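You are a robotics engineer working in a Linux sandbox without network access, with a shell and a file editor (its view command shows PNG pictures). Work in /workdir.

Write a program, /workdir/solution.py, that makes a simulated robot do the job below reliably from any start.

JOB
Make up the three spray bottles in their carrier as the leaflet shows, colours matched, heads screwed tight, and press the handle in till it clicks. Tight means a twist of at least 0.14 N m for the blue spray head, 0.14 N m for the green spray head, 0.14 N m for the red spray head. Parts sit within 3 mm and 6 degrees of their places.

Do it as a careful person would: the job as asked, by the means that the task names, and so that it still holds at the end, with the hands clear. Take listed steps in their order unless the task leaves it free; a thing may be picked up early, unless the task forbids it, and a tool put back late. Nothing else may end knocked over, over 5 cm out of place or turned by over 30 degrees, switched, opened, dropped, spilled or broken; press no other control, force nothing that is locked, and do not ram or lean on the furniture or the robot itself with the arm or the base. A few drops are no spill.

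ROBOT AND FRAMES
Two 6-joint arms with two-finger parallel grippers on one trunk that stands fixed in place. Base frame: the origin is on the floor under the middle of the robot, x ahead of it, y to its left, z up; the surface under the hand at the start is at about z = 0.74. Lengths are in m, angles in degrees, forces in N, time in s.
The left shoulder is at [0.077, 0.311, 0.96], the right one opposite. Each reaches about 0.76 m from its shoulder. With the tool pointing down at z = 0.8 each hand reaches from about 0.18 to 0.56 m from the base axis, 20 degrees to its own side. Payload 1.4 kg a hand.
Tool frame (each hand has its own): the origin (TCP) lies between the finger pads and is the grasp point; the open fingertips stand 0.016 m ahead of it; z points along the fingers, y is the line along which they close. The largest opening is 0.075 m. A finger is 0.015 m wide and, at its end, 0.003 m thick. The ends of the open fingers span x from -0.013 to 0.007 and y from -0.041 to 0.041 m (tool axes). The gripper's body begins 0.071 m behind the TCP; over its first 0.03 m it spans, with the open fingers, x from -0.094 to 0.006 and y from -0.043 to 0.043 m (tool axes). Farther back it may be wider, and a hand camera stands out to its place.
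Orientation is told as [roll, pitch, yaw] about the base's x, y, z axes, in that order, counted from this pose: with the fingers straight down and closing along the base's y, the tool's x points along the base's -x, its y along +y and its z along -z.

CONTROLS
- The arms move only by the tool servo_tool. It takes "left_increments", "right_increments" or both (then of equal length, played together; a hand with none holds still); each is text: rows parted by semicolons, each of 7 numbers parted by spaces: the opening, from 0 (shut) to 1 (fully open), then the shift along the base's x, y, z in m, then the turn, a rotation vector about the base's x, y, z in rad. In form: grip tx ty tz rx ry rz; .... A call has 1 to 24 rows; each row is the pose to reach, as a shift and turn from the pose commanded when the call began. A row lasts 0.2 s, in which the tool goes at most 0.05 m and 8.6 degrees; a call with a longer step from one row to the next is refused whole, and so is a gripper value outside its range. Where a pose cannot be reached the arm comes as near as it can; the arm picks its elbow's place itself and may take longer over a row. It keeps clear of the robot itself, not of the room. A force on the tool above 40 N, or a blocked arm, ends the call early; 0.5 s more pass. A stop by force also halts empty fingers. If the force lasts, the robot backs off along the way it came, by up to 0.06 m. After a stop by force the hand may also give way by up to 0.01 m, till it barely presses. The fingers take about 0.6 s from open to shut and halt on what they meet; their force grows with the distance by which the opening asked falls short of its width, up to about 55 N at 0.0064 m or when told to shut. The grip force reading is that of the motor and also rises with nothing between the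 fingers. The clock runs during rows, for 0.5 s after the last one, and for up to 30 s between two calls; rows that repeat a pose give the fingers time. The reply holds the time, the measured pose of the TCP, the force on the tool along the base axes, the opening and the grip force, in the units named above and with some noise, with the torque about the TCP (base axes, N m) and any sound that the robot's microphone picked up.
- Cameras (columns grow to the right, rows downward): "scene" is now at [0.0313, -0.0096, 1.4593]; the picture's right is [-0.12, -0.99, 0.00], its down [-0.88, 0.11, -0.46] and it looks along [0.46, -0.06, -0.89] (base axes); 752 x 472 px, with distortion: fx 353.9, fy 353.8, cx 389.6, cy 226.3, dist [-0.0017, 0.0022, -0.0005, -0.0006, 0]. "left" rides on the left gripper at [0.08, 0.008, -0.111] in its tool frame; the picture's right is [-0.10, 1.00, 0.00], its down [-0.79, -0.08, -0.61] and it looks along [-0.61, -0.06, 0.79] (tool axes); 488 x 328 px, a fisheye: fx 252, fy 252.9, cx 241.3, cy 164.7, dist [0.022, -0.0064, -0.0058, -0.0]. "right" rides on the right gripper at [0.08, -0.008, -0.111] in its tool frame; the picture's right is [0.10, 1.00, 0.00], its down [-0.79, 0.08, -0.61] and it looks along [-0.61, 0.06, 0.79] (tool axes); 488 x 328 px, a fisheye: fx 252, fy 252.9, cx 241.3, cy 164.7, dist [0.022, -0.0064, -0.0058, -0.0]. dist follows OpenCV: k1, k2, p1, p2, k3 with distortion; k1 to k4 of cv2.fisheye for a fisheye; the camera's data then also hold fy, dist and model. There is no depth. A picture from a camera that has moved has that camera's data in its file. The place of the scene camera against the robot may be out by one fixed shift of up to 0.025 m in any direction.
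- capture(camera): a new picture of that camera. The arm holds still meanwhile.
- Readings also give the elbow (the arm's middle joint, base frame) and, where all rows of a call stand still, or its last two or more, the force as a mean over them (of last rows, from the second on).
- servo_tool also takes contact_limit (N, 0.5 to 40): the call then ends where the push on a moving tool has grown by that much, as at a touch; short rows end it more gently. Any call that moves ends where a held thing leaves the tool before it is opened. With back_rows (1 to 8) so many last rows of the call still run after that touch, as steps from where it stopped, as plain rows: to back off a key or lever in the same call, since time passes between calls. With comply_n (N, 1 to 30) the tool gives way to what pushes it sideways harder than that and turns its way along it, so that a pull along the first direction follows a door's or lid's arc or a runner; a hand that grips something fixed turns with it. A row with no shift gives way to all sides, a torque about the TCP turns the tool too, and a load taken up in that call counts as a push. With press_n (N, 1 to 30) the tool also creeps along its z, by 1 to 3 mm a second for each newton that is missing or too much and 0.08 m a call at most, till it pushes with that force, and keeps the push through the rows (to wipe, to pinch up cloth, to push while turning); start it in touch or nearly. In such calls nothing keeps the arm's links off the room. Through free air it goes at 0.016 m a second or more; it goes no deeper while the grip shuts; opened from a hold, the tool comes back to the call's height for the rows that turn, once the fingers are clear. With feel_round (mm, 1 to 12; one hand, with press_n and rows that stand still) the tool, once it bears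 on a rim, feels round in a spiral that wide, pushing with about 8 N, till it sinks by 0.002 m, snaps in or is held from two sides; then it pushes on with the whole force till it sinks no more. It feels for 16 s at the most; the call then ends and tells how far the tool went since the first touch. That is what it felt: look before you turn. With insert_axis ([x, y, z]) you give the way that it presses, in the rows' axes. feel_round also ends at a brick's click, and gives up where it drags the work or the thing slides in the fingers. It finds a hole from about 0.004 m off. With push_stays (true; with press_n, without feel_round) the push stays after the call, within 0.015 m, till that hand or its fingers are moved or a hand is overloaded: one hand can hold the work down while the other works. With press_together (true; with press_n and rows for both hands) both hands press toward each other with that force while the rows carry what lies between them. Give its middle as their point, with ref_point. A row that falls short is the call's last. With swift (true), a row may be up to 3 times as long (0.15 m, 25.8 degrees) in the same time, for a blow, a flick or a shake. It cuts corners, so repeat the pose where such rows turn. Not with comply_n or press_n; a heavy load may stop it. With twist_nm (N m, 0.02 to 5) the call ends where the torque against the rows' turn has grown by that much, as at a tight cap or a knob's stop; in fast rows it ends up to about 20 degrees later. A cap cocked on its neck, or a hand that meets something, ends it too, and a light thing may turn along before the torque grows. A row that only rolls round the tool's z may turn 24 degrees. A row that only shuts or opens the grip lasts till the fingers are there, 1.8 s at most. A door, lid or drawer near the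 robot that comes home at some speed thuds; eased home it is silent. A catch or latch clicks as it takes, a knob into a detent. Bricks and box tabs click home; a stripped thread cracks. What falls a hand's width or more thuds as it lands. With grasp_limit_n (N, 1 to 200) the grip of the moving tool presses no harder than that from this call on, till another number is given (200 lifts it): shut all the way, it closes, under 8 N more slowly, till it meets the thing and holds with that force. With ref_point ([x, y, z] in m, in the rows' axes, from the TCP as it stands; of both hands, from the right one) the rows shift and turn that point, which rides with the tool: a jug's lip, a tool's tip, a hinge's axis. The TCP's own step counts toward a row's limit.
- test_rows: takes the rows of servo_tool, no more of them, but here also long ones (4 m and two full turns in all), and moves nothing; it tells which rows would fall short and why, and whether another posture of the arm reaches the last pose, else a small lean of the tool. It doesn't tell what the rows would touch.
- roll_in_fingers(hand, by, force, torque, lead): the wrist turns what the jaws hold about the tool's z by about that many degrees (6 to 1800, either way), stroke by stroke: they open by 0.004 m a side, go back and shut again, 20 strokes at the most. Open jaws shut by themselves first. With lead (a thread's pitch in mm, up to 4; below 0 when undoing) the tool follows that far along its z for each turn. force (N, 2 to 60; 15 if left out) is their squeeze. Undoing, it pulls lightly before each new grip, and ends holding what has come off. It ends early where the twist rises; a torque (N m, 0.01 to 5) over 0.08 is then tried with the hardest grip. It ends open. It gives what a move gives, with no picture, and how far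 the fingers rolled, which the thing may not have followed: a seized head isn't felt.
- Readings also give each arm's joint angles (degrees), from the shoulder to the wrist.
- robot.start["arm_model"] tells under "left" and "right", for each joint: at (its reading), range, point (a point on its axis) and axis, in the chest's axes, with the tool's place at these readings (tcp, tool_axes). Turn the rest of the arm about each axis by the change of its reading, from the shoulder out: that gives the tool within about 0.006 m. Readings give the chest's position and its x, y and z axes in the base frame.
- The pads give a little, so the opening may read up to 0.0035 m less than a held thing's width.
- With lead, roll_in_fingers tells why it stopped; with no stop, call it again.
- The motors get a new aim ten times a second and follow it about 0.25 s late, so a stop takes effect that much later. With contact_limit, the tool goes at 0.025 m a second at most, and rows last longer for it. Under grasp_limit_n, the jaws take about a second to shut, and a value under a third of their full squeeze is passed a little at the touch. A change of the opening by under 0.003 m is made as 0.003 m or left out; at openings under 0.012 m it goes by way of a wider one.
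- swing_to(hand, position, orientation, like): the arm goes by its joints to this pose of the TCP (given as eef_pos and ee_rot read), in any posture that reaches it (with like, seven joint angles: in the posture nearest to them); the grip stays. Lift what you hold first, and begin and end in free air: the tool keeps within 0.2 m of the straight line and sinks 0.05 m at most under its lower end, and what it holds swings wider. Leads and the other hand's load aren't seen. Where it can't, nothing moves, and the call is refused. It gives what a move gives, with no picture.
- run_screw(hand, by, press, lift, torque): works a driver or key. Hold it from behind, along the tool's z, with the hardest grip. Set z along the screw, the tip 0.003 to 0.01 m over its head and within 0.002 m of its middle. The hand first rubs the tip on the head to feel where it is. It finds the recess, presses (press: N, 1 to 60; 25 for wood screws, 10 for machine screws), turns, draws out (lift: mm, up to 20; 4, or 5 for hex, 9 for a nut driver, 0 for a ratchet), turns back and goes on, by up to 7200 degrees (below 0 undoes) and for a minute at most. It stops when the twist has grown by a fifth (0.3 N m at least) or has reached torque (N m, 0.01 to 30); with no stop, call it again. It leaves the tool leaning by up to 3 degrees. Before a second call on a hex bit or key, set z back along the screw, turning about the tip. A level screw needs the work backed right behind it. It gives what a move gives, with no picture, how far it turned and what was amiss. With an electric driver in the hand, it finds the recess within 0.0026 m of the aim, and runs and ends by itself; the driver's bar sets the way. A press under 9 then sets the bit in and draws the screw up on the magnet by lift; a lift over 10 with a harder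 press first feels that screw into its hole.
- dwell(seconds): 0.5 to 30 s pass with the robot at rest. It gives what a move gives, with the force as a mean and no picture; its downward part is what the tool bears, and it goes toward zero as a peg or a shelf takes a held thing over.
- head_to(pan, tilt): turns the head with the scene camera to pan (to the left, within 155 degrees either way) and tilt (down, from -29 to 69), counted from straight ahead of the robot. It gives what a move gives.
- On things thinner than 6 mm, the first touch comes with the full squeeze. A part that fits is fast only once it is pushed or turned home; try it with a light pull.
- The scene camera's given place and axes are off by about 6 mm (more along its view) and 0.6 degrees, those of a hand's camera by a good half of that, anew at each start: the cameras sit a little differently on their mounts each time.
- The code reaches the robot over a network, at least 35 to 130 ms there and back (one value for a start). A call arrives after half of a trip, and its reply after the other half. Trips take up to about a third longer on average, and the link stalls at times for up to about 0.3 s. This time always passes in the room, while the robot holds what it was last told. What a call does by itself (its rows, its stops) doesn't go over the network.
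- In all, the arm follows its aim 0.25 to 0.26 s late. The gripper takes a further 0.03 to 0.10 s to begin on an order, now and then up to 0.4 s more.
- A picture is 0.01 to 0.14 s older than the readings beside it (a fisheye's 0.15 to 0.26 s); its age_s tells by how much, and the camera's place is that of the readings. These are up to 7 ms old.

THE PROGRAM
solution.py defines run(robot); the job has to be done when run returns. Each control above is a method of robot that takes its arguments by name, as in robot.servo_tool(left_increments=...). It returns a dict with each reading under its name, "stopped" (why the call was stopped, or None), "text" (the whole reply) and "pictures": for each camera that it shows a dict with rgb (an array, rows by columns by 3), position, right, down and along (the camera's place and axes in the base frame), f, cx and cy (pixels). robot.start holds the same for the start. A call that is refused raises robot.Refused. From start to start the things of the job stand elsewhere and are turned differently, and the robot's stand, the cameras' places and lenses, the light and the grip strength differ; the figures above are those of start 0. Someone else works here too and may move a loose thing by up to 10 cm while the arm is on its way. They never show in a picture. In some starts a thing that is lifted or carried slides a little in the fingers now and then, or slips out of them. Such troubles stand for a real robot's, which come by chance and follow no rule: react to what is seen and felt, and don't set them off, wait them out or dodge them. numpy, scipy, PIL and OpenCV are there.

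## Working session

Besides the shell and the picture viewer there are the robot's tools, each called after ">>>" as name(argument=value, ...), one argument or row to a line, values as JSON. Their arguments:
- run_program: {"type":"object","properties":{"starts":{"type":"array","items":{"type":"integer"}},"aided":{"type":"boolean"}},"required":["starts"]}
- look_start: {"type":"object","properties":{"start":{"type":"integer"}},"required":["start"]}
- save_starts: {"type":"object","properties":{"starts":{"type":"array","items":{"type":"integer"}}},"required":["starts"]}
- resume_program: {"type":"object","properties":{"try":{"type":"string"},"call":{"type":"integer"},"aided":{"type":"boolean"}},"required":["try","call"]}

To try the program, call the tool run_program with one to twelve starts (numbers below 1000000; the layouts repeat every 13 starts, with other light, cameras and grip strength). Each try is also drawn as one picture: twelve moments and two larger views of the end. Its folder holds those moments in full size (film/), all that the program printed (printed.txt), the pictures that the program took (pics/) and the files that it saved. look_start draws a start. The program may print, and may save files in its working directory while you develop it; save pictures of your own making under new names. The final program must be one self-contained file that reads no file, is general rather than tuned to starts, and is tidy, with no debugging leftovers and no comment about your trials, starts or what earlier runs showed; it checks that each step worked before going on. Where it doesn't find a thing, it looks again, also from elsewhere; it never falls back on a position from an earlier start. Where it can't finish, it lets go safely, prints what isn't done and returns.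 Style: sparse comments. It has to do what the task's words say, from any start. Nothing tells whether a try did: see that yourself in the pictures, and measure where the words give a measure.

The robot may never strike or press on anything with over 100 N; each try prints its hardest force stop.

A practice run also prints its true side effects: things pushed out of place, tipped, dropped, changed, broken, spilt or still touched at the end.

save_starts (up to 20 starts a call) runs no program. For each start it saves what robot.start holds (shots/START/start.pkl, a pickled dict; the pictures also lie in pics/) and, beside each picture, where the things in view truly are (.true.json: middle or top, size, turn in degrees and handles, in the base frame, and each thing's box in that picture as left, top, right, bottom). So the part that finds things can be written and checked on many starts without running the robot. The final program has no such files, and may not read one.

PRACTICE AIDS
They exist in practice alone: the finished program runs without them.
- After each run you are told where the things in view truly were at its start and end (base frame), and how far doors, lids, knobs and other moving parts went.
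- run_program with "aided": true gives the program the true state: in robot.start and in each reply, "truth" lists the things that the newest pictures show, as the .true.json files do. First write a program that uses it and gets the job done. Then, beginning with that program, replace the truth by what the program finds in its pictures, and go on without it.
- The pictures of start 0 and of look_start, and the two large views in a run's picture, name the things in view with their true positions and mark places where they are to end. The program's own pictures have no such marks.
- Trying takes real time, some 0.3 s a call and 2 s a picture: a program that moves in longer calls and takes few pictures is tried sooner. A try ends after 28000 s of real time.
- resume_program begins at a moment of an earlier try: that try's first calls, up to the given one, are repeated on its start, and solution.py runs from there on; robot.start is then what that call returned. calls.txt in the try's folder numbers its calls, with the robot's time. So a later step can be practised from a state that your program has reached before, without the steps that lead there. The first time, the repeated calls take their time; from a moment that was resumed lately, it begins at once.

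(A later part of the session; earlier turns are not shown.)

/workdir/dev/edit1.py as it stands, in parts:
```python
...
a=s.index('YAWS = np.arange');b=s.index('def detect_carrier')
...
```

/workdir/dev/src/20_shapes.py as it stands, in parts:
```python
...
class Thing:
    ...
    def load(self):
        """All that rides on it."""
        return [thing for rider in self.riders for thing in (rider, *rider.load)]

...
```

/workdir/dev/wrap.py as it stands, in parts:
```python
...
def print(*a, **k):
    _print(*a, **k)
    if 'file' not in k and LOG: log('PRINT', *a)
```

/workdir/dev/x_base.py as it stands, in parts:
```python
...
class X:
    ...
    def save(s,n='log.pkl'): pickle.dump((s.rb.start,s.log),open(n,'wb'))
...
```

```bash
cd /workdir; cat runs/042_start45/printed.txt; tail -60 runs/042_start45/log.txt | cut -c1-220; cat dev/wrap.py
```

```text
Trying again: the dip tube 1 is not where it was.
Trying again: the right arm stopped on its way: stopped in row 6 (right hand): the held thing left the tool; the commanded pose is now the measured one.
Trying again: the dip tube 1 was not found.
Left for later: the dip tube 1 was not found.
Trying again: the dip tube 1 was not found.
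Trying again: the dip tube 1 is not where it was.
Trying again: the dip tube 1 is not where it was.
Left for later: the dip tube 1 was not found.
Trying again: the dip tube 1 was not found.
Left for later: the dip tube 1 was not found.
Trying again: the dip tube 1 is not where it was.
Trying again: the dip tube 1 was not found.
Left for later: the dip tube 1 was not found.
Trying again: the dip tube 1 is not where it was.
Trying again: the dip tube 1 is not where it was.
Trying again: the dip tube 1 was not found.
Stopped: the dip tube 1 was not found.
Not done: the red head is not in its place; the green head is not in its place; the blue head is not in its place; the dip tube 1 is not in its place; the handle is not in its place.
1164 calls, t 2646, real 2499, cpu 368
1108 2506.1    look L [ 2. 10. 20.]
1110 2511.4    look L [ -9. -17.  10.]
1110 2511.4     fit sight dip tube 1 0.00/0 [0. 0. 0. 0. 0. 0.]
1110 2511.4    sight None
1110 2511.4  PRINT Trying again: the dip tube 1 was not found.
1110 2511.4  ===== recover
1110 2511.4  recover
1112 2514.4   refresh
1114 2517.5  ===== advance dip tube 1 green bottle
1114 2517.5  refresh
1115 2517.5  locate dip tube 1
1115 2517.5   search dip tube 1 ()
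1117 2521.5    look R [-19.  -7.   9.]
1119 2526.2    look R [-8. 14. 15.]
1119 2526.2     fit sight dip tube 1 0.21/165 [-22.4  21.2  20.7  -2.7  -1.5  -7.5]
1119 2526.2    sight None
1121 2530.6    look R [-14.  13.  10.]
1123 2536.0    look R [-17. -10.  10.]
1123 2536.0     fit sight dip tube 1 0.21/146 [-8.6  3.1 13.7  1.8  1.1  2.4]
1123 2536.0    sight None
1125 2540.7    look R [-9. -9. 18.]
1127 2546.0    look R [ 1. 16. 15.]
1127 2546.0     fit sight dip tube 1 0.25/80 [ 7.  16.3  7.2  2.4  1.7  2.8]
1127 2546.0    sight None
1129 2552.4    look R [-22. -13.  13.]
1131 2556.7    look R [-15. -22.  11.]
1131 2556.7     fit sight dip tube 1 0.25/31 [-10.    0.9  -0.4   0.5   0.2  -3.7]
1131 2556.7    sight None
1133 2561.2    look R [-10. -16.  10.]
1135 2566.3    look R [-2.  8. 20.]
1135 2566.3     fit sight dip tube 1 0.00/0 [0. 0. 0. 0. 0. 0.]
1135 2566.3    sight None
1137 2572.3    look R [-12.   5.  18.]
1140 2581.0    look R [  2. -16.  15.]
1140 2581.0     fit sight dip tube 1 0.00/0 [0. 0. 0. 0. 0. 0.]
1140 2581.0    sight None
1142 2586.5    look R [ 8.  2. 28.]
1144 2588.2    look R [ 8.  1. 28.]
1144 2588.2     fit sight dip tube 1 0.00/0 [0. 0. 0. 0. 0. 0.]
1144 2588.2    sight None
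1148 2601.8    look L [-13.  12.  13.]
1150 2606.1    look L [ 2. 10. 20.]
1150 2606.1     fit sight dip tube 1 0.47/26 [10.9  6.4 -4.   3.5  2.2  2.7]
1150 2606.1    sight None
1152 2612.5    look L [-3.  9. 20.]
1154 2616.4    look L [-20.  -3.   9.]
1154 2616.4     fit sight dip tube 1 0.00/0 [0. 0. 0. 0. 0. 0.]
1154 2616.4    sight None
1156 2623.0    look L [-14. -14.  10.]
1159 2631.0    look L [-5.  9. 20.]
1159 2631.0     fit sight dip tube 1 0.00/0 [0. 0. 0. 0. 0. 0.]
1159 2631.0    sight None
1161 2635.5    look L [ 2.  9. 20.]
1163 2640.8    look L [ -9. -17.  10.]
1163 2640.8     fit sight dip tube 1 0.00/0 [0. 0. 0. 0. 0. 0.]
1163 2640.8    sight None
1163 2640.8  free_hands
1164 2645.7  PRINT Stopped: the dip tube 1 was not found.
1164 2645.7  PRINT Not done: the red head is not in its place; the green head is not in its place; the blue head is not in its place; the dip tube 1 is not in its place; the handle is not in its place.
1164 2645.7  PRINT 1164 calls, t 2646, real 2499, cpu 368


# ======== development wrapper ========
import os, pickle, time, json, traceback, glob, functools
np.set_printoptions(precision=1, suppress=True, linewidth=220)
cv2.setNumThreads(1)
class Tap:
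    def __init__(s, robot):
        s.rb = robot; s.start = robot.start; s.Refused = robot.Refused; s.n = 0; s.truth = {}; s.f = open('calls.pkl', 'wb'); s.last = None; s.t = 0; s.state = robot.start
        pickle.dump(robot.start, s.f)
    def __getattr__(s, name):
        def call(**k):
            s.n += 1
            r = getattr(s.rb, name)(**k)
            for t in r.get('truth') or []: s.truth[t['name'] + (str(t['centre']) if 'tube' in t['name'] else '')] = t
            s.last = r
            if 't' in r: s.t = r['t']; s.state = r
            small = {a: b for a, b in r.items() if a not in ('text', 'pictures')}
            small['pictures'] = {c: {a: (cv2.imencode('.png', b)[1] if a == 'rgb' else b) for a, b in p.items()} for c, p in r.get('pictures', {}).items()}
            pickle.dump((name, k, small), s.f); s.f.flush()
            odd = {a: b for a, b in r.items() if b and not a.startswith(('left_', 'right_', 'chest', 'head pan')) and a not in ('t', 'truth', 'pictures', 'text') and 'allow' not in a}
            if odd: log('!!', name, str(odd)[:300])
            return r
        return call
class Stop(BaseException): pass
STOP = lambda job: False
plain_run = run
TAP = None; JOB = None; LOG = None; DEPTH = [0]; CKS = [None, 0]; FITS = None
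def log(*a): print('%4d %6.1f' % (TAP.n, TAP.t), ' ' * DEPTH[0], *a, file=LOG, flush=True)
def show(x):
    if isinstance(x, Arm): return x.side[0].upper()
    if isinstance(x, Thing): return x.name
    if isinstance(x, (list, tuple)): return '(' + ','.join(filter(None, map(show, x))) + ')' if len(x) < 6 else ''
    if isinstance(x, (float, np.floating)): return '%.3g' % x
    if isinstance(x, (str, int, np.integer, bool, np.bool_)): return str(x)
    return ''
def mmdeg(t): return np.r_[t[:3] * 1e3, t[3:] / DEG]
def trace(cls, name, after=None):
    f = getattr(cls, name)
    def g(self, *a, **k):
        if after is None: log(name, *filter(None, map(show, a)))
        DEPTH[0] += 1
        try: r = f(self, *a, **k)
        finally: DEPTH[0] -= 1
        if after: log(name, after(self, a, k, r))
        return r
    setattr(cls, name, g)
def gdesc(thing, i):
    G = GRASPS[thing.kind]; p = G.poses[i]; return 'w%.0f t%.0f' % (G.width[i] * 1e3, math.degrees(math.acos(-p[2, 2])) * (1 if p[2, 0] <= 0 else -1))
def instrument():
    for n in 'refresh locate search pick hand_over put_down insert let_go press_handle track_carrier haul set_down measure_carrier recover free_hands'.split(): trace(Job, n)
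    trace(Job, 'close_in', lambda s, a, k, r: '%s %s open %.1f' % (show(a[:2]), gdesc(a[1], a[2]), a[0].opening * 1e3))
    trace(Job, 'slide', lambda s, a, k, r: '%s miss %s F %s %s' % (show(a[0]), mmdeg(np.r_[a[0].pose[:3, 3] - a[1][:3, 3], twist_of(a[0].pose @ inv(a[1]))[3:]]), a[0].force, 'CL' if 'contact_limit' in k else '') + (' part %s' % ((a[0].held.pose[:3, 3] - (a[1] @ a[0].hold)[:3, 3]) * 1e3) if a[0].held else ''))
    trace(Job, 'check_seated', lambda s, a, k, r: '%s %s' % (r, None if a[0].pose is None else mmdeg(twist_of(inv(turned_like(seat_pose(a[0], a[1]), a[0].pose)) @ a[0].pose))))
    trace(Job, 'sight', lambda s, a, k, r: r and '%.2f/%d at %s lean %.0f' % (r.score, r.support, apply(r.pose, r.thing.shape.centre)[0] * 1e3, lean(r.pose)))
    trace(Job, 'withdraw', lambda s, a, k, r: '%s %s F %s' % (show(a[0]), mmdeg(twist_of(inv(a[1]) @ a[0].pose)), a[0].force))
    trace(Job, 'stroke', lambda s, a, k, r: '%s %s %s' % (show(a), r, k))
    trace(Job, 'inspect', lambda s, a, k, r: '%s off %.1f' % (mmdeg(twist_of(inv(WELLS[a[0].colour] @ shift(z=.117)) @ r))[:3], s.off_outward(a[0])) if a[0].kind == 'head' else mmdeg(twist_of(r)))
    trace(Job, 'look', lambda s, a, k, r: show(a[0]) + (' NONE' if r is None else ' %s' % ((r.pose[:3, 3] - a[1].mean(0)) * 100).round()))
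    trace(Plan, 'pick', lambda s, a, k, r: show(r) + (' ' + gdesc(s.thing, r[2]) if r[0] < np.inf else '') + str(k))
    def checkpoint(name):
        f = getattr(Job, name)
        def g(self, *a):
            pickle.dump(dict(save(self, name), trouble=True) if name == 'recover' else save(self, name), CKS[0]); CKS[0].flush(); log('=====', name, *map(show, a))
            if STOP(self): raise Stop()
            return f(self, *a)
        setattr(Job, name, g)
    for n in 'advance screw_on point_outward press_handle recover haul'.split(): checkpoint(n)
    snap = Job.snap
    def snapped(self, arm=None):
        v = snap(self, arm); v.call = TAP.n; v.balls = np.vstack([e.balls(e.q, e.opening) for e in self.arms]); return v
    Job.snap = snapped
    plain = globals()['fit']
    def fitted(guesses, views, things, *a, **k):
        r = plain(guesses, views, things, *a, **k)
        import sys; who = sys._getframe(1).f_code.co_name
        if who in ('<listcomp>', '<genexpr>'): who = sys._getframe(2).f_code.co_name.replace('best_of_these', 'sight')
        if not who.startswith(('detect', 'polish')):
            pickle.dump(dict(n=TAP.n, who=who, guesses=[(g.thing.name, g.start, g.pose, g.sigma, g.anchor, g.score) for g in guesses], args=(a, k), views=[(v.call, v.pose, v.noise, v.balls.astype(np.float32)) for v in views], things={t.name: t.pose for t in things}, tubed=[t.name for t in things if t.kind == 'bottle' and len(t.shape.shades) > 5]), FITS); FITS.flush()
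            log('fit', who, ' | '.join('%s %.2f/%d %s' % (g.thing.name, g.score, g.support, mmdeg(np.r_[(apply(g.pose, g.thing.shape.centre) - apply(g.start, g.thing.shape.centre))[0], twist_of(g.pose @ inv(g.start))[3:]])) for g in guesses))
        return r
    globals()['fit'] = fitted
BASE = {k: len(g.poses) for k, g in GRASPS.items()}
GA = 'poses closed width opening cost firm'.split()
def save(job, k):
    name = lambda t: t and t.name
    return dict(step=k, n=TAP.n, t=TAP.t, key=TAP.state['left_eef_pos'] + TAP.state['right_eef_pos'], bench=job.bench, scene=job.scene_error, heard=job.heard, failed=[(t.name, p, a.side, g) for t, p, a, g in job.failed],
                arms=[{**{a: getattr(arm, a) for a in 'errors given_mount command opening jaws hold grasp lag way play refused readings force torque'.split()}, 'held': name(arm.held)} for arm in job.arms],
                things={t.name: (t.pose, name(t.seat), [r.name for r in t.riders]) for t in job.things}, extra={t.name: (t.turned, t.stalls, t.tight) for t in job.things}, lost={t.name: (list(t.lost), t.refuted, list(t.rested)) for t in job.things}, added={k: [getattr(g, a)[BASE[k]:] for a in GA] for k, g in GRASPS.items()})
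def restore(ck, first):
    class R: start = first
    job = Job(R); by = {t.name: t for t in job.things}
    job.bench, job.scene_error, job.heard = ck['bench'], ck['scene'], ck['heard']
    for arm, d in zip(job.arms, ck['arms']): arm.__dict__.update(d); arm.held = by.get(d['held'])
    for k, vs in ck.get('added', {}).items():
        n0 = (GRASPS[k].cost < IMPROVISED_COST).sum()
        for a, v in zip('poses closed width opening cost firm'.split(), vs): setattr(GRASPS[k], a, np.concatenate([getattr(GRASPS[k], a)[:n0], v]))
    for n, p in ck.get('last', {}).items(): by[n].lost = [] if p is None else [shift(*p - by[n].shape.centre)]
    for n, p in ck.get('lost', {}).items(): by[n].lost, by[n].refuted, by[n].rested = p
    if 'feeder' in ck['things']: del ck['things']['feeder']; ck['extra'].pop('feeder'); job.feeder.pose = job.bench @ FEEDER_PLACE
    for n, (pose, seat, riders) in ck['things'].items():
        t = by[n]; t.pose, t.seat, t.riders = pose, by.get(seat), [by[r] for r in riders]
        if t.kind == 'tube' and seat: t.seat.shape = bottle_shape(t.seat.colour, True)
    job.failed = [(by[t], p, job.arms[a == 'right'], g) for t, p, a, g in ck.get('failed', [])]
    for n, e in ck.get('extra', {}).items(): by[n].turned, by[n].stalls, by[n].tight = e
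    return job
def halt(self):
    import sys
    if not isinstance(sys.exc_info()[1], Stop): FREE(self)
FREE = Job.free_hands; Job.free_hands = halt
def run(robot):
    global TAP, JOB, LOG, FITS
    TAP = Tap(robot); LOG = open('log.txt', 'w'); FITS = open('fits.pkl', 'wb'); instrument(); t0 = time.time(); first = 0
    res = robot.start.get('t', 1) != 0
    cks = CKS[0] = open('ck.pkl', 'wb')
    try:
        if res:
            ck = min((pickle.load(open(f, 'rb')) for f in glob.glob('/workdir/dev/resume/*.pkl')), key=lambda c: abs(c['t'] - robot.start.get('t', c['t'])) + 1e3 * norm(np.array(c['key']) - (robot.start['left_eef_pos'] + robot.start['right_eef_pos']))); log('resume', ck['n'], ck['t'], robot.start.get('t')); job = restore(ck, pickle.load(open('/workdir/shots/0/start.pkl', 'rb'))); job.robot = TAP; TAP.n = ck['n']; TAP.t = ck['t']
            TAP.state = dict(left_eef_pos=ck['key'][:3], right_eef_pos=ck['key'][3:])
            if 'experiment' in globals(): experiment(job)
            else:
                if 'trouble' in ck: job.recover()
                todo = job.stages; done = lambda t: t.func.__name__ == 'fit_tube' and any(x.seat is t.args[0] for x in job.tubes) or t.func.__name__ == 'complete' and t.args[0].seat and t.args[0].kind in ('bottle', 'ring')
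                job.stages = lambda: ([t for t in ts if not done(t)] for ts in todo())
                job.make_up(); job.free_hands(); print('undone', job.undone())
        elif 'experiment' in globals():
            job = Job(TAP); job.prepare(); experiment(job)
        else: plain_run(TAP)
    except Stop: print('STOP')
    except Exception: print(traceback.format_exc()[-900:])
    print(TAP.n, 'calls, t %.0f, real %.0f, cpu %.0f' % (TAP.t, time.time() - t0, time.process_time()))
_print = print
def print(*a, **k):
    _print(*a, **k)
    if 'file' not in k and LOG: log('PRINT', *a)
```

View /workdir/runs/042_start45/film.png

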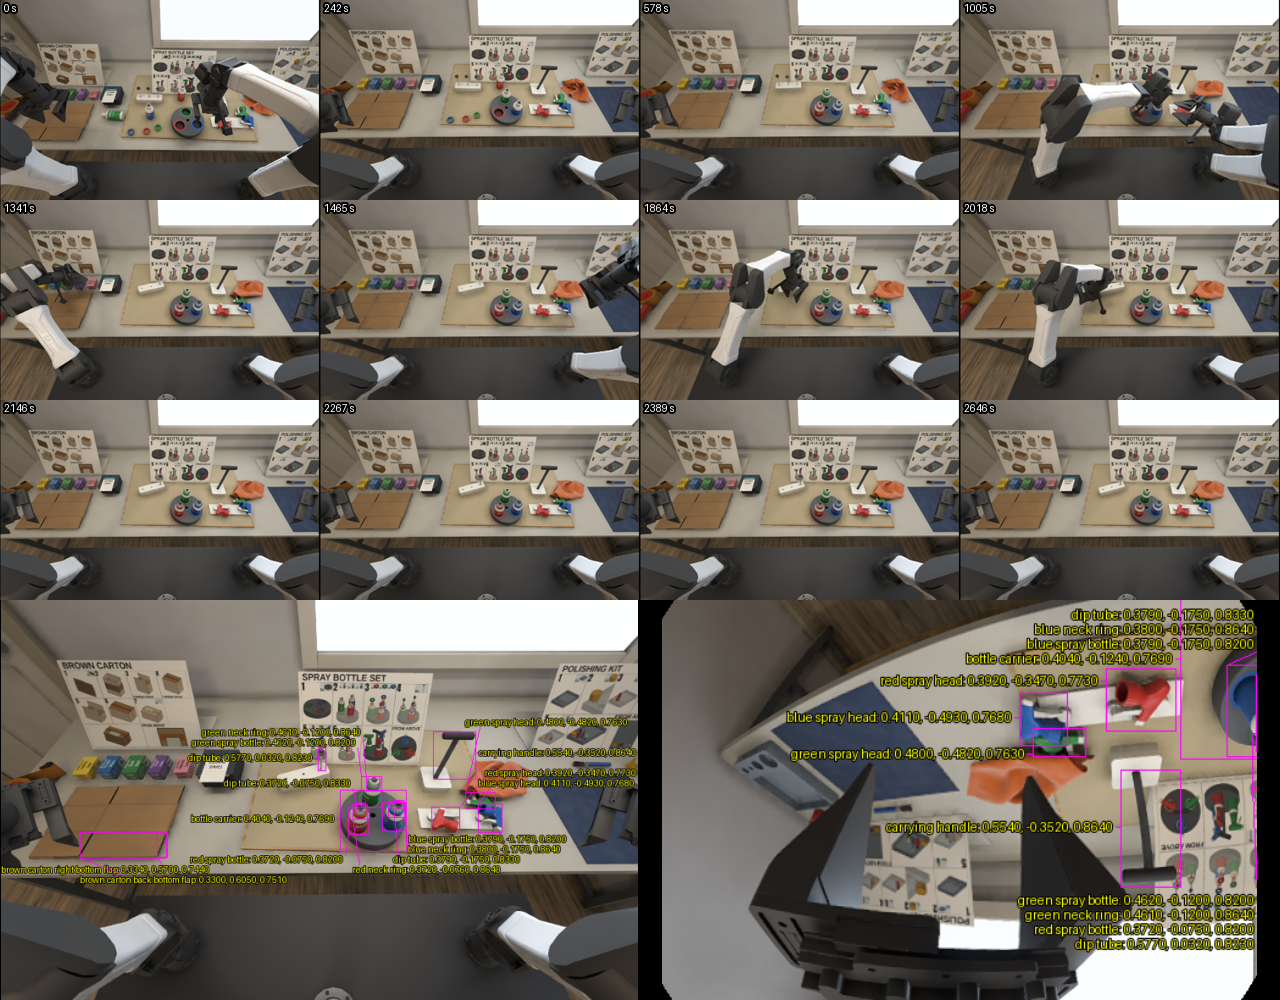

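```bash
cd /workdir; grep -n "=====\|PRINT\|!!" runs/042_start45/log.txt | cut -c1-200 | sed -n 1,60p
```

```text
6:  65  117.6  ===== advance green bottle carrier
28:  78  140.7  ===== advance green bottle carrier
44:  95  170.4  ===== advance blue bottle carrier
71: 108  203.6  ===== advance blue bottle carrier
89: 126  232.4  ===== advance red bottle carrier
109: 143  272.3  ===== advance red bottle carrier
126: 160  298.6  ===== advance green ring green bottle
145: 177  338.9  ===== advance green ring green bottle
158: 192  369.9  ===== advance blue ring blue bottle
174: 205  397.8  ===== advance blue ring blue bottle
188: 222  433.4  ===== advance blue ring blue bottle
206: 236  452.9  ===== advance red ring red bottle
223: 252  485.2  ===== advance red ring red bottle
240: 271  517.3  ===== advance dip tube 1 green bottle
247: 279  538.3  PRINT Trying again: the dip tube 1 is not where it was.
248: 279  538.3  ===== recover
251: 283  545.5  ===== advance dip tube 1 green bottle
297: 339  686.5  ===== advance dip tube 1 green bottle
299: 340  688.9   !! servo_tool {'stopped': 'stopped in row 6 (right hand): the held thing left the tool; the commanded pose is now the measured one', 'stopped in row 6 (right hand)': 'the held thing 
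300: 340  688.9  PRINT Trying again: the right arm stopped on its way: stopped in row 6 (right hand): the held thing left the tool; the commanded pose is now the measured one.
301: 340  688.9  ===== recover
304: 344  693.2  ===== advance dip tube 1 green bottle
352: 393  812.6  PRINT Trying again: the dip tube 1 was not found.
353: 393  812.6  ===== recover
356: 397  818.5  ===== advance dip tube 1 green bottle
408: 450  949.3  PRINT Left for later: the dip tube 1 was not found.
410: 451  954.5  ===== advance dip tube 2 blue bottle
426: 463  976.4  ===== advance dip tube 2 blue bottle
443: 480 1008.7  ===== advance dip tube 3 red bottle
459: 495 1042.4  ===== advance dip tube 3 red bottle
478: 514 1076.4  ===== advance dip tube 1 green bottle
530: 568 1209.9  PRINT Trying again: the dip tube 1 was not found.
531: 568 1209.9  ===== recover
534: 572 1215.9  ===== advance dip tube 1 green bottle
586: 624 1337.4  PRINT Trying again: the dip tube 1 is not where it was.
587: 624 1337.4  ===== recover
590: 628 1343.4  ===== advance dip tube 1 green bottle
610: 645 1381.3  PRINT Trying again: the dip tube 1 is not where it was.
611: 645 1381.3  ===== recover
614: 649 1387.9  ===== advance dip tube 1 green bottle
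662: 698 1511.3  PRINT Left for later: the dip tube 1 was not found.
664: 699 1516.2  ===== advance dip tube 1 green bottle
712: 748 1639.7  PRINT Trying again: the dip tube 1 was not found.
713: 748 1639.7  ===== recover
716: 752 1645.7  ===== advance dip tube 1 green bottle
764: 801 1765.7  PRINT Left for later: the dip tube 1 was not found.
766: 802 1770.4  ===== advance dip tube 1 green bottle
814: 850 1886.9  PRINT Trying again: the dip tube 1 is not where it was.
815: 850 1886.9  ===== recover
818: 854 1893.0  ===== advance dip tube 1 green bottle
866: 903 2015.1  PRINT Trying again: the dip tube 1 was not found.
867: 903 2015.1  ===== recover
870: 907 2021.0  ===== advance dip tube 1 green bottle
918: 956 2140.9  PRINT Left for later: the dip tube 1 was not found.
920: 957 2145.5  ===== advance dip tube 1 green bottle
968:1005 2261.4  PRINT Trying again: the dip tube 1 is not where it was.
969:1005 2261.4  ===== recover
972:1009 2267.2  ===== advance dip tube 1 green bottle
1020:1057 2383.0  PRINT Trying again: the dip tube 1 is not where it was.
1021:1057 2383.0  ===== recover
```

```bash
cd /workdir; cat dev/src/30_arms.py
```

```text
# ---------------------------------------------------------------- arms

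JOINT_LOW = np.array([-148, -88, 2, -88, 2, -118.])
JOINT_HIGH = np.array([173, 118, 175, 88, 178, 118.])
UPPER_ARM, FOREARM, ELBOW_BEND = .264, math.hypot(.245, .06), math.atan2(.06, .245)
WRIST_TO_TCP = shift(.044, 0, .1663)
LINK_MASSES = ((1, 1.4, (0, 0, .132)), (2, 1.0, (.1225, 0, .03)), (3, .45, (0, 0, -.037)),
               (4, .4, (0, 0, -.02)), (5, .75, (-.036, 0, -.0863)))
SAG = np.array([0, .032, -.007, .381, .206, 0])  # degrees per N m that the readings miss
STIFFNESS = np.array([280, 280, 280, 14, 12, 12.]) * DEG
PLAY = np.array([.115, .03, 0, 0, 0, 0])
LEAD = PLAY + [.04, .12, .1, .27, .3, .29]  # how far a moving joint trails its aim
FULL_OPENING = .075


def finger_balls():
    balls = []
    for z, low, high, thick, count in ((14.5, -6, 7, 3, 3), (10, -9.5, 7.5, 3.6, 4), (5, -13, 8, 4.4, 4),
                                       (0, -17, 8, 5, 5), (-6, -23, 8, 6.5, 5), (-13, -29, 9, 9, 5),
                                       (-21, -37, 9, 11.5, 5), (-30, -47, 10, 16, 4), (-41, -60, 10, 22, 4),
                                       (-53, -82, 10, 29, 4), (-64, -98, 10, 33, 4)):
        balls += [(x, thick / 2, z, thick / 2) for x in np.linspace(low + thick / 2, high - thick / 2, count)]
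    return np.array(balls) * MM


FINGER = finger_balls()
PALM = np.array([(x, y, -80, 18) for x in (-82, -58, -32, -7) for y in (-31, 0, 31)]
                + [(-44, 0, z, 36) for z in (-105, -135, -165, -190)]
                + [(20, 0, -90, 12), (40, 0, -100, 12), (60, 0, -110, 13), (89, 0, -122, 18)]
                + [(89 + x, y, z - 122, 10) for x, z in ((1, 9), (9, -1), (-1, -9), (-9, 1)) for y in (-13, 13)]) * MM
LINK_BALLS = {3: np.array([(0, 0, 0, 45), (0, 0, -40, 42), (42, 0, -74, 36), (35, 0, -30, 36)]) * MM,
              2: np.array([(x, 0, 60 * min(1, x / 60), 42) for x in (0, 40, 80, 120, 160, 200)]) * MM,
              1: np.array([(0, 0, z, 45) for z in (60, 110, 160, 210)]) * MM}


HAND = np.vstack([FINGER, FINGER * [1, -1, 1, 1], PALM])
JAW_SIDE = np.r_[np.ones(len(FINGER)), -np.ones(len(FINGER)), np.zeros(len(PALM))]


def hand_balls(opening):
    """Balls (x, y, z, radius) that fill the gripper."""
    return HAND + np.asarray(opening)[..., None, None] * JAW_SIDE[:, None] * [0, .5, 0, 0]


def moved(pose, balls):
    centres = apply(pose, balls[..., :3])
    return np.concatenate([centres, np.broadcast_to(balls[..., 3:], centres.shape[:-1] + (1,))], -1)


def read_pose(reply, side):
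    pose = shift(*reply[side + '_eef_pos'])
    pose[:3, :3] = Rotation.from_euler('xyz', reply[side + '_ee_rot'], degrees=True).as_matrix()
    return pose @ DOWN


def picture_pose(picture):
    pose = shift(*picture['position'])
    pose[:3, :3] = Rotation.from_matrix(np.c_[picture['right'], picture['down'], picture['along']]).as_matrix()
    return pose


class Arm:
    """Kinematics of one arm. Joint values are the true ones unless they are called readings."""

    ERRORS = np.r_[.3, .5, .5, 4, 4, 4, np.full(3, .02), spread(5, .4)]

    def __init__(self, side, start):
        self.side, self.sign = side, 1 if side == 'right' else -1
        self.base = np.array([.06, -.3 * self.sign, .96])
        self.errors = np.zeros(15)  # joint offsets, shift of the base, camera mount
        self.given_mount = inv(read_pose(start, side)) @ picture_pose(start['pictures'][side])
        self.command = read_pose(start, side)
        self.opening = start[side + '_opening']
        self.jaws = self.opening
        self.held, self.hold = None, None  # the thing in the fingers and its pose in the tool's frame
        self.grasp, self.mishaps = None, 0
        self.lag = np.zeros(6)
        self.way = np.zeros(6)
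        self.refused = []  # joint values at which the controller would not go on
        self.play = np.zeros(6)
        self.readings = self.solve(self.command, self.base)
        self.update(start)

    def update(self, reply):
        readings = self.solve(read_pose(reply, self.side), self.base)
        self.play = np.clip(self.play + self.readings - readings, -PLAY, PLAY)
        self.readings = readings
        self.opening = reply[self.side + '_opening']
        self.force = np.array(reply.get(self.side + '_mean force', reply[self.side + '_force']))
        self.torque = np.array(reply[self.side + '_ft_torque'])

    def anchor(self):
        """Takes the pose at which the free arm has come to rest as the measure of its command."""
        self.lag = LEAD * self.way
        self.command = self.links(self.readings + self.play + self.lag, self.base)[5]

    def links(self, q, base=None):
        q = np.moveaxis(q, -1, 0)
        steps = (shift(*(self.base + self.errors[6:9] if base is None else base)) @ rz(self.sign * q[0]),
                 shift(.02) @ ry(q[1]), shift(z=UPPER_ARM) @ ry(q[2] - 90), shift(.245, 0, .06) @ ry(q[3] - 90),
                 shift(z=-.074) @ rx(-self.sign * (q[4] - 90)), rz(-self.sign * q[5]) @ DOWN @ WRIST_TO_TCP)
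        frames = [steps[0]]
        for step in steps[1:]:
            frames.append(frames[-1] @ step)
        return frames

    def tool(self, q):
        return self.links(q)[5]

    def solve(self, pose, base=None):
        """Joint values for tool poses; not a number where the arm is too short."""
        wrist = pose @ inv(WRIST_TO_TCP)
        place = wrist[..., :3, 3] - (self.base + self.errors[6:9] if base is None else base)
        heading = bearing(place)
        m = rz(-heading) @ wrist @ DOWN
        pitch = np.arctan2(m[..., 0, 2], m[..., 2, 2])
        out = np.hypot(place[..., 0], place[..., 1]) - .02 + .074 * np.sin(pitch)
        up = place[..., 2] + .074 * np.cos(pitch)
        with np.errstate(invalid='ignore'):
            elbow = np.arccos((out ** 2 + up ** 2 - UPPER_ARM ** 2 - FOREARM ** 2) / (2 * UPPER_ARM * FOREARM))
        q1 = np.arctan2(out, up) - np.arctan2(FOREARM * np.sin(elbow), UPPER_ARM + FOREARM * np.cos(elbow))
        q2 = elbow + ELBOW_BEND
        q4 = math.pi / 2 + self.sign * np.arcsin(np.clip(m[..., 1, 2], -1, 1))
        q5 = -self.sign * np.arctan2(m[..., 1, 0], m[..., 1, 1])
        return np.stack([self.sign * heading * DEG, q1, q2, pitch + math.pi - q1 - q2, q4, q5], -1) / DEG

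    def freedom(self, q):
        """Degrees left to the nearest joint limit, awkward wrist, straight elbow or tight fold."""
        readings = q - self.errors[:6]
        low = np.maximum(JOINT_LOW, [-75, -48, 27, -88, 15, -118])
        high = np.minimum(JOINT_HIGH, [100, 118, 175, 88, 165, 118])
        out = UPPER_ARM * np.sin(q[..., 1] * DEG) + FOREARM * np.sin((q[..., 1] + q[..., 2]) * DEG - ELBOW_BEND)
        return np.nan_to_num(np.minimum(np.minimum(readings - low, high - readings).min(-1), (out - .06) / .003), nan=-99)

    def axes(self, q):
        frames = self.links(q)
        ways = [frames[0][:3, 2] * self.sign, frames[1][:3, 1], frames[2][:3, 1], frames[3][:3, 1],
                frames[4][:3, 0] * -self.sign, frames[5][:3, 2] * self.sign]
        return np.array(ways), np.array([frames[i][:3, 3] for i in (0, 1, 2, 3, 4, 4)]), frames

    def levers(self, q, point):
        """Joint torques for each unit of force and of torque at a point of the tool."""
        ways, places, frames = self.axes(q)
        return np.c_[np.cross(ways, apply(frames[5], point) - places), ways]

    def sag(self, q):
        ways, places, frames = self.axes(q)
        torque = np.zeros(6)
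        for link, mass, centre in LINK_MASSES:
            lever = apply(frames[link], np.array(centre)) - places
            torque += 9.81 * mass * (lever[:, 0] * ways[:, 1] - lever[:, 1] * ways[:, 0]) * (np.arange(6) <= link)
        return SAG * torque

    def readings_for(self, q):
        return q - self.errors[:6] - self.sag(q - self.errors[:6])

    @property
    def q(self):
        return self.readings + self.play + self.errors[:6] + self.sag(self.readings)

    @property
    def pose(self):
        return self.tool(self.q)

    @property
    def mount(self):
        return self.given_mount @ pose_of(self.errors[9:])

    def balls(self, q, opening):
        frames = self.links(q)
        return np.concatenate([moved(frames[5], hand_balls(opening))]
                              + [moved(frames[link], balls) for link, balls in LINK_BALLS.items()], -2)


def padded(balls):
    """An arm's balls with the room that the controller keeps round its links."""
    rank = np.arange(balls.shape[-2])
    return balls + np.outer((rank >= len(HAND)) & (rank < len(HAND) + sum(map(len, LINK_BALLS.values()))), [0, 0, 0, .018])
```

```bash
cd /workdir; sed -n 238,352p runs/042_start45/log.txt | cut -c1-200
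```

```text
 271  517.3   fit check_seated red ring 0.73/131 [-0.2 -0.  -8.   0.7  0.   0. ] | red bottle 0.55/150 [-0.1 -0.2 -0.2 -0.4  0.1 -0. ]
 271  517.3  check_seated True [-0.3  0.4  0.1 -1.1  0.4  0. ]
 271  517.3  ===== advance dip tube 1 green bottle
 271  517.3  refresh
 275  529.2  locate dip tube 1
 277  533.9   look L [-16.   4.  15.]
 279  538.3   look L [-20.   9.  -3.]
 279  538.3    fit sight dip tube 1 0.28/139 [ 20.  -12.1 -10.7   5.2  -0.4  -0.9]
 279  538.3   sight None
 279  538.3  PRINT Trying again: the dip tube 1 is not where it was.
 279  538.3  ===== recover
 279  538.3  recover
 281  541.4   refresh
 283  545.5  ===== advance dip tube 1 green bottle
 283  545.5  refresh
 284  545.5  locate dip tube 1
 284  545.5   search dip tube 1 ()
 286  551.0    look L [-19.  -5.  10.]
 289  558.1    look L [ 2.  9. 21.]
 289  558.1    sight None
 293  571.0    look R [-9. -4. 20.]
 295  572.8    look R [-9. -4. 20.]
 295  572.8    sight None
 298  582.8    look L [-5. 19. 10.]
 300  587.8    look L [ -9. -10.  18.]
 300  587.8    sight None
 303  598.5    look R [-13.   1.  18.]
 306  605.7    look R [  2. -16.  15.]
 306  605.7    sight None
 310  618.1    look L [ -7. -11.  18.]
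 313  625.8    look L [-10.  19.  20.]
 313  625.8    sight None
 316  635.6    look R [-11.   7.  26.]
 318  637.3    look R [-11.   7.  26.]
 318  637.3    sight None
 321  645.6    look L [-14.  14.  10.]
 323  650.7    look L [ -3. -13.  17.]
 323  650.7    sight None
 326  659.1    look R [-21. -16.  12.]
 328  662.3    look R [-27.   2.  11.]
 328  662.3    sight 0.89/79 at [ 561.9 -614.6  753.8] lean 89
 330  667.5   look R [-13.   8.   7.]
 332  671.1   look R [ 0. 16.  6.]
 332  671.1    fit sight dip tube 1 0.51/205 [ 7.6  4.   1.6 -1.6 -1.6  2.7]
 332  671.1   sight 0.61/220 at [ 552.3 -613.9  777.9] lean 89
 332  671.1   fit locate green head 0.65/134 [-8.9 -0.2  0.9 -1.2 -1.5  0.4]
 332  671.1   fit locate blue head 0.31/17 [-9.   1.   1.6 -3.5 -4.  -1.8]
 332  671.1  pick (5.34,R,720) w6 t105{}
 332  671.1  pick R dip tube 1 720 ()
 334  677.1    fit confirm dip tube 1 0.59/288 [ 0.4 -0.1  1.   0.   0.   0.1]
 335  680.4    slide R miss [ 1.3 -1.3  1.1  0.1 -0.  -0.3] F [-2.   1.8  0.5] CL
 336  681.6    slide R miss [ 0.2 -0.1 -0.3  0.2  0.2 -0. ] F [ 0.2 -1.3  0.2] 
 337  683.7   close_in (R,dip tube 1) w6 t105 open 2.1
 338  686.5   slide R miss [-0.3  0.7 -1.6 -0.3  0.1 -0. ] F [-0.1  0.1 -0.8]  part [-0.2  0.7 -1.8]
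 339  686.5   fit measure_hold dip tube 1 0.58/31 [ 0.5  0.9  1.   4.5 -1.7  0.2]
 339  686.5   fit measure_hold dip tube 1 0.47/28 [-0.1  0.1  0.   3.5 -1.  -2.7]
 339  686.5   fit measure_hold dip tube 1 0.64/33 [-0.9  1.5  0.5 -2.7 -2.9 -6.5]
 339  686.5   fit measure_hold dip tube 1 0.40/23 [-0.  -3.6  2.3 -2.2 -4.9 -6. ]
 339  686.5   fit measure_hold dip tube 1 0.48/39 [-1.3 -0.5  1.2  4.9  4.6  4. ]
 339  686.5  ===== advance dip tube 1 green bottle
 339  686.5  hand_over R 534
 340  688.9   !! servo_tool {'stopped': 'stopped in row 6 (right hand): the held thing left the tool; the commanded pose is now the measured one', 'stopped in row 6 (right hand)': 'the held thing left
 340  688.9  PRINT Trying again: the right arm stopped on its way: stopped in row 6 (right hand): the held thing left the tool; the commanded pose is now the measured one.
 340  688.9  ===== recover
 340  688.9  recover
 342  690.0   refresh
 344  693.2  ===== advance dip tube 1 green bottle
 344  693.2  refresh
 345  693.2  locate dip tube 1
 345  693.2   search dip tube 1 ()
 347  697.3    look R [-19.  -7.   9.]
 349  702.0    look R [-8. 14. 15.]
 349  702.0     fit sight dip tube 1 0.25/166 [-21.5  18.5  20.   -1.4  -0.9  -7. ]
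 349  702.0    sight None
 351  706.0    look R [-14.  13.  10.]
 353  711.4    look R [-16. -10.  10.]
 353  711.4     fit sight dip tube 1 0.20/144 [-11.6   8.9  15.4   1.3   1.1   1.3]
 353  711.4    sight None
 355  716.0    look R [-10.  -9.  17.]
 357  721.2    look R [ 1. 16. 15.]
 357  721.2     fit sight dip tube 1 0.28/88 [12.1  9.9  2.3 -0.8 -0.3  1.5]
 357  721.2    sight None
 359  727.3    look R [-22. -13.  13.]
 361  731.6    look R [-15. -22.  11.]
 361  731.6     fit sight dip tube 1 0.28/31 [-13.4   0.6  -0.8  -0.4  -0.3   1.1]
 361  731.6    sight None
 363  736.2    look R [-11. -16.  10.]
 365  741.4    look R [-2.  8. 20.]
 365  741.4     fit sight dip tube 1 0.00/0 [0. 0. 0. 0. 0. 0.]
 365  741.4    sight None
 367  746.2    look R [-12.   5.  18.]
 370  754.3    look R [  2. -16.  15.]
 370  754.3     fit sight dip tube 1 0.00/0 [0. 0. 0. 0. 0. 0.]
 370  754.3    sight None
 372  758.8    look R [ 7. -9. 27.]
 375  765.7    look R [-9.  6. 27.]
 375  765.7     fit sight dip tube 1 0.00/0 [0. 0. 0. 0. 0. 0.]
 375  765.7    sight None
 378  775.1    look L [-25.  10.  11.]
 380  780.0    look L [-14. -10.  23.]
 380  780.0     fit sight dip tube 1 0.29/2 [-0.4 -0.2  0.1  0.3  0.2  0.3]
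 380  780.0    sight None
 382  784.1    look L [-2. -8. 20.]
 384  788.8    look L [-7. 18. 10.]
 384  788.8     fit sight dip tube 1 0.64/5 [-0.3 -1.9  1.3 -1.  -0.6  0. ]
 384  788.8    sight None
 386  795.4    look L [ -7. -11.  18.]
 389  803.1    look L [-10.  19.  19.]
 389  803.1     fit sight dip tube 1 0.00/0 [0. 0. 0. 0. 0. 0.]
 389  803.1    sight None
 391  808.2    look L [-8. 14. 15.]
 393  812.6    look L [ -9. -14.  15.]
 393  812.6     fit sight dip tube 1 0.00/0 [0. 0. 0. 0. 0. 0.]
 393  812.6    sight None
 393  812.6  PRINT Trying again: the dip tube 1 was not found.
```

```bash
cd /workdir; python - <<'E'
import json,glob
for s in (6,2):
    for f in sorted(glob.glob(f'shots/{s}/*scene*.true.json')+glob.glob(f'shots/{s}/pics/*scene*.true.json')):
        d=json.load(open(f)); print(f)
        for t in (d if isinstance(d,list) else d.get('things',d)): print('  ',{k:v for k,v in t.items() if k!='box'})
E
```

```text
shots/6/pics/000_scene.true.json
   {'name': 'bottle carrier', 'centre': [0.404, -0.124, 0.769], 'size': [0.194, 0.194, 0.04], 'yaw': 154.0, 'tilt': 0, 'foot_top_z': [0.749, 0.789]}
   {'name': 'blue spray bottle', 'centre': [0.443, 0.102, 0.815], 'size': [0.052, 0.052, 0.133], 'yaw': -30.0, 'tilt': 0, 'foot_top_z': [0.749, 0.882]}
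   {'name': 'blue neck ring', 'centre': [0.341, 0.208, 0.754], 'size': [0.04, 0.04, 0.011], 'yaw': 91.0, 'tilt': 0, 'foot_top_z': [0.749, 0.76]}
   {'name': 'dip tube', 'centre': [0.574, 0.177, 0.822], 'size': [0.024, 0.024, 0.137], 'yaw': -92.0, 'tilt': 0, 'foot_top_z': [0.754, 0.891]}
   {'name': 'green spray bottle', 'centre': [0.448, 0.338, 0.766], 'size': [0.052, 0.052, 0.133], 'yaw': -3.0, 'tilt': 90, 'foot_top_z': [0.737, 0.795]}
   {'name': 'green neck ring', 'centre': [0.371, 0.053, 0.754], 'size': [0.04, 0.04, 0.011], 'yaw': -92.0, 'tilt': 0, 'foot_top_z': [0.749, 0.76]}
   {'name': 'dip tube', 'centre': [0.572, 0.117, 0.822], 'size': [0.024, 0.024, 0.137], 'yaw': -92.0, 'tilt': 0, 'foot_top_z': [0.754, 0.891]}
   {'name': 'red spray bottle', 'centre': [0.585, -0.099, 0.815], 'size': [0.052, 0.052, 0.133], 'yaw': 11.0, 'tilt': 0, 'foot_top_z': [0.749, 0.882]}
   {'name': 'red neck ring', 'centre': [0.347, 0.118, 0.754], 'size': [0.04, 0.04, 0.011], 'yaw': -103.0, 'tilt': 0, 'foot_top_z': [0.749, 0.76]}
   {'name': 'dip tube', 'centre': [0.571, 0.057, 0.822], 'size': [0.024, 0.024, 0.137], 'yaw': -92.0, 'tilt': 0, 'foot_top_z': [0.754, 0.891]}
   {'name': 'blue spray head', 'centre': [0.411, -0.493, 0.768], 'size': [0.084, 0.034, 0.068], 'yaw': -17.0, 'tilt': 109, 'foot_top_z': [0.739, 0.796]}
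   {'name': 'green spray head', 'centre': [0.48, -0.482, 0.763], 'size': [0.084, 0.034, 0.068], 'yaw': -102.0, 'tilt': 98, 'foot_top_z': [0.74, 0.787]}
   {'name': 'red spray head', 'centre': [0.392, -0.347, 0.773], 'size': [0.084, 0.034, 0.068], 'yaw': 150.0, 'tilt': 102, 'foot_top_z': [0.748, 0.797]}
   {'name': 'carrying handle', 'centre': [0.554, -0.352, 0.864], 'size': [0.084, 0.022, 0.221], 'yaw': -92.0, 'tilt': 0, 'foot_top_z': [0.754, 0.975]}
   {'name': 'brown carton right bottom flap', 'centre': [0.334, 0.57, 0.744], 'handles': [[0.304, 0.594, 0.744]], 'moves': 'turns', 'axis': [0.0, 1.0, -0.03], 'pivot': [0.372, 0.57, 0.744], 'now': -0.0, 'shut_open': [90.0, 0.0]}
   {'name': 'brown carton back bottom flap', 'centre': [0.33, 0.605, 0.751], 'handles': [[0.3, 0.57, 0.751]], 'moves': 'turns', 'axis': [0.0, -1.0, 0.0], 'pivot': [0.368, 0.605, 0.751], 'now': 0.0, 'shut_open': [90.0, 0.0]}
shots/2/pics/000_scene.true.json
   {'name': 'bottle carrier', 'centre': [0.394, 0.008, 0.769], 'size': [0.194, 0.194, 0.04], 'yaw': -88.0, 'tilt': 0, 'foot_top_z': [0.749, 0.789]}
   {'name': 'blue spray bottle', 'centre': [0.336, 0.415, 0.815], 'size': [0.052, 0.052, 0.133], 'yaw': 97.0, 'tilt': 0, 'foot_top_z': [0.749, 0.882]}
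   {'name': 'blue neck ring', 'centre': [0.333, 0.314, 0.754], 'size': [0.04, 0.04, 0.011], 'yaw': -27.0, 'tilt': 0, 'foot_top_z': [0.749, 0.76]}
   {'name': 'dip tube', 'centre': [0.527, 0.339, 0.823], 'size': [0.024, 0.024, 0.137], 'yaw': -90.0, 'tilt': 0, 'foot_top_z': [0.754, 0.891]}
   {'name': 'green spray bottle', 'centre': [0.613, 0.348, 0.815], 'size': [0.052, 0.052, 0.133], 'yaw': 100.0, 'tilt': 0, 'foot_top_z': [0.749, 0.882]}
   {'name': 'green neck ring', 'centre': [0.346, 0.241, 0.754], 'size': [0.04, 0.04, 0.011], 'yaw': 35.0, 'tilt': 0, 'foot_top_z': [0.749, 0.76]}
   {'name': 'dip tube', 'centre': [0.528, 0.279, 0.822], 'size': [0.024, 0.024, 0.137], 'yaw': -90.0, 'tilt': 0, 'foot_top_z': [0.754, 0.891]}
   {'name': 'red spray bottle', 'centre': [0.439, 0.161, 0.815], 'size': [0.052, 0.052, 0.133], 'yaw': -44.0, 'tilt': 0, 'foot_top_z': [0.749, 0.882]}
   {'name': 'red neck ring', 'centre': [0.466, 0.429, 0.752], 'size': [0.04, 0.04, 0.011], 'yaw': -109.0, 'tilt': 19, 'foot_top_z': [0.738, 0.765]}
   {'name': 'dip tube', 'centre': [0.528, 0.219, 0.822], 'size': [0.024, 0.024, 0.137], 'yaw': -90.0, 'tilt': 0, 'foot_top_z': [0.754, 0.891]}
   {'name': 'blue spray head', 'centre': [0.416, -0.274, 0.768], 'size': [0.084, 0.034, 0.068], 'yaw': 86.0, 'tilt': 109, 'foot_top_z': [0.739, 0.796]}
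   {'name': 'green spray head', 'centre': [0.37, -0.152, 0.791], 'size': [0.084, 0.034, 0.068], 'yaw': 0.0, 'tilt': 0, 'foot_top_z': [0.757, 0.824]}
   {'name': 'red spray head', 'centre': [0.353, -0.373, 0.761], 'size': [0.084, 0.034, 0.068], 'yaw': -45.0, 'tilt': 105, 'foot_top_z': [0.732, 0.79]}
   {'name': 'carrying handle', 'centre': [0.526, -0.191, 0.864], 'size': [0.084, 0.022, 0.221], 'yaw': -90.0, 'tilt': 0, 'foot_top_z': [0.754, 0.975]}
   {'name': 'drying rack', 'centre': [0.381, -0.227, 0.759], 'size': [0.22, 0.07, 0.02], 'yaw': -90.0, 'tilt': 0, 'foot_top_z': [0.749, 0.769]}
   {'name': 'brown carton right bottom flap', 'centre': [0.334, 0.72, 0.744], 'handles': [[0.304, 0.744, 0.744]], 'moves': 'turns', 'axis': [0.0, 1.0, -0.03], 'pivot': [0.372, 0.72, 0.744], 'now': -0.0, 'shut_open': [90.0, 0.0]}
```

```bash
cd /workdir; python - <<'E'
from PIL import Image
im=Image.open('runs/042_start45/film.png'); print(im.size)
W=320;H=200
out=Image.new('RGB',(1280,900))
for k,i in enumerate((1,2,4,5,8,11)):
    x0,y0=(i%4)*W,(i//4)*H
    out.paste(im.crop((x0+115,y0+55,x0+215,y0+125)).resize((426,300),Image.BICUBIC),((k%3)*426,(k//3)*300))
out.paste(im.crop((260,730,420,800)).resize((686,300),Image.BICUBIC),(0,600))
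out.save('v/a.png')
E
sed -n 410,462p runs/042_start45/log.txt | cut -c1-170 | grep "fit sight\|=====\|sight\|locate"; ls runs/042_start45; grep -n "moved\|someone" -i runs/042_start45/calls.txt | head
```

```text
(1280, 1000)
 451  954.5  ===== advance dip tube 2 blue bottle
 452  954.5  locate dip tube 2
 456  963.6    fit sight dip tube 2 0.88/148 [-2.4 -3.9 -0.7  0.1 -2.3 -1.3]
 456  963.6   sight 0.88/148 at [584.8 111.3 817.8] lean 3
 456  963.6   fit locate dip tube 3 0.75/102 [-1.3 -0.6 -4.1  0.   3.   0.7]
 463  976.4  ===== advance dip tube 2 blue bottle
 480 1008.7  ===== advance dip tube 3 red bottle
 483 1017.6  locate dip tube 3
 487 1027.3    fit sight dip tube 3 0.85/141 [ 0.4  1.4 -0.1  1.6 -0.1  1.7]
 487 1027.3   sight 0.85/141 at [585.9 173.6 818.3] lean 3
 495 1042.4  ===== advance dip tube 3 red bottle
calls.txt
ck.pkl
film.png
fits.pkl
log.txt
printed.txt
solution.py
```

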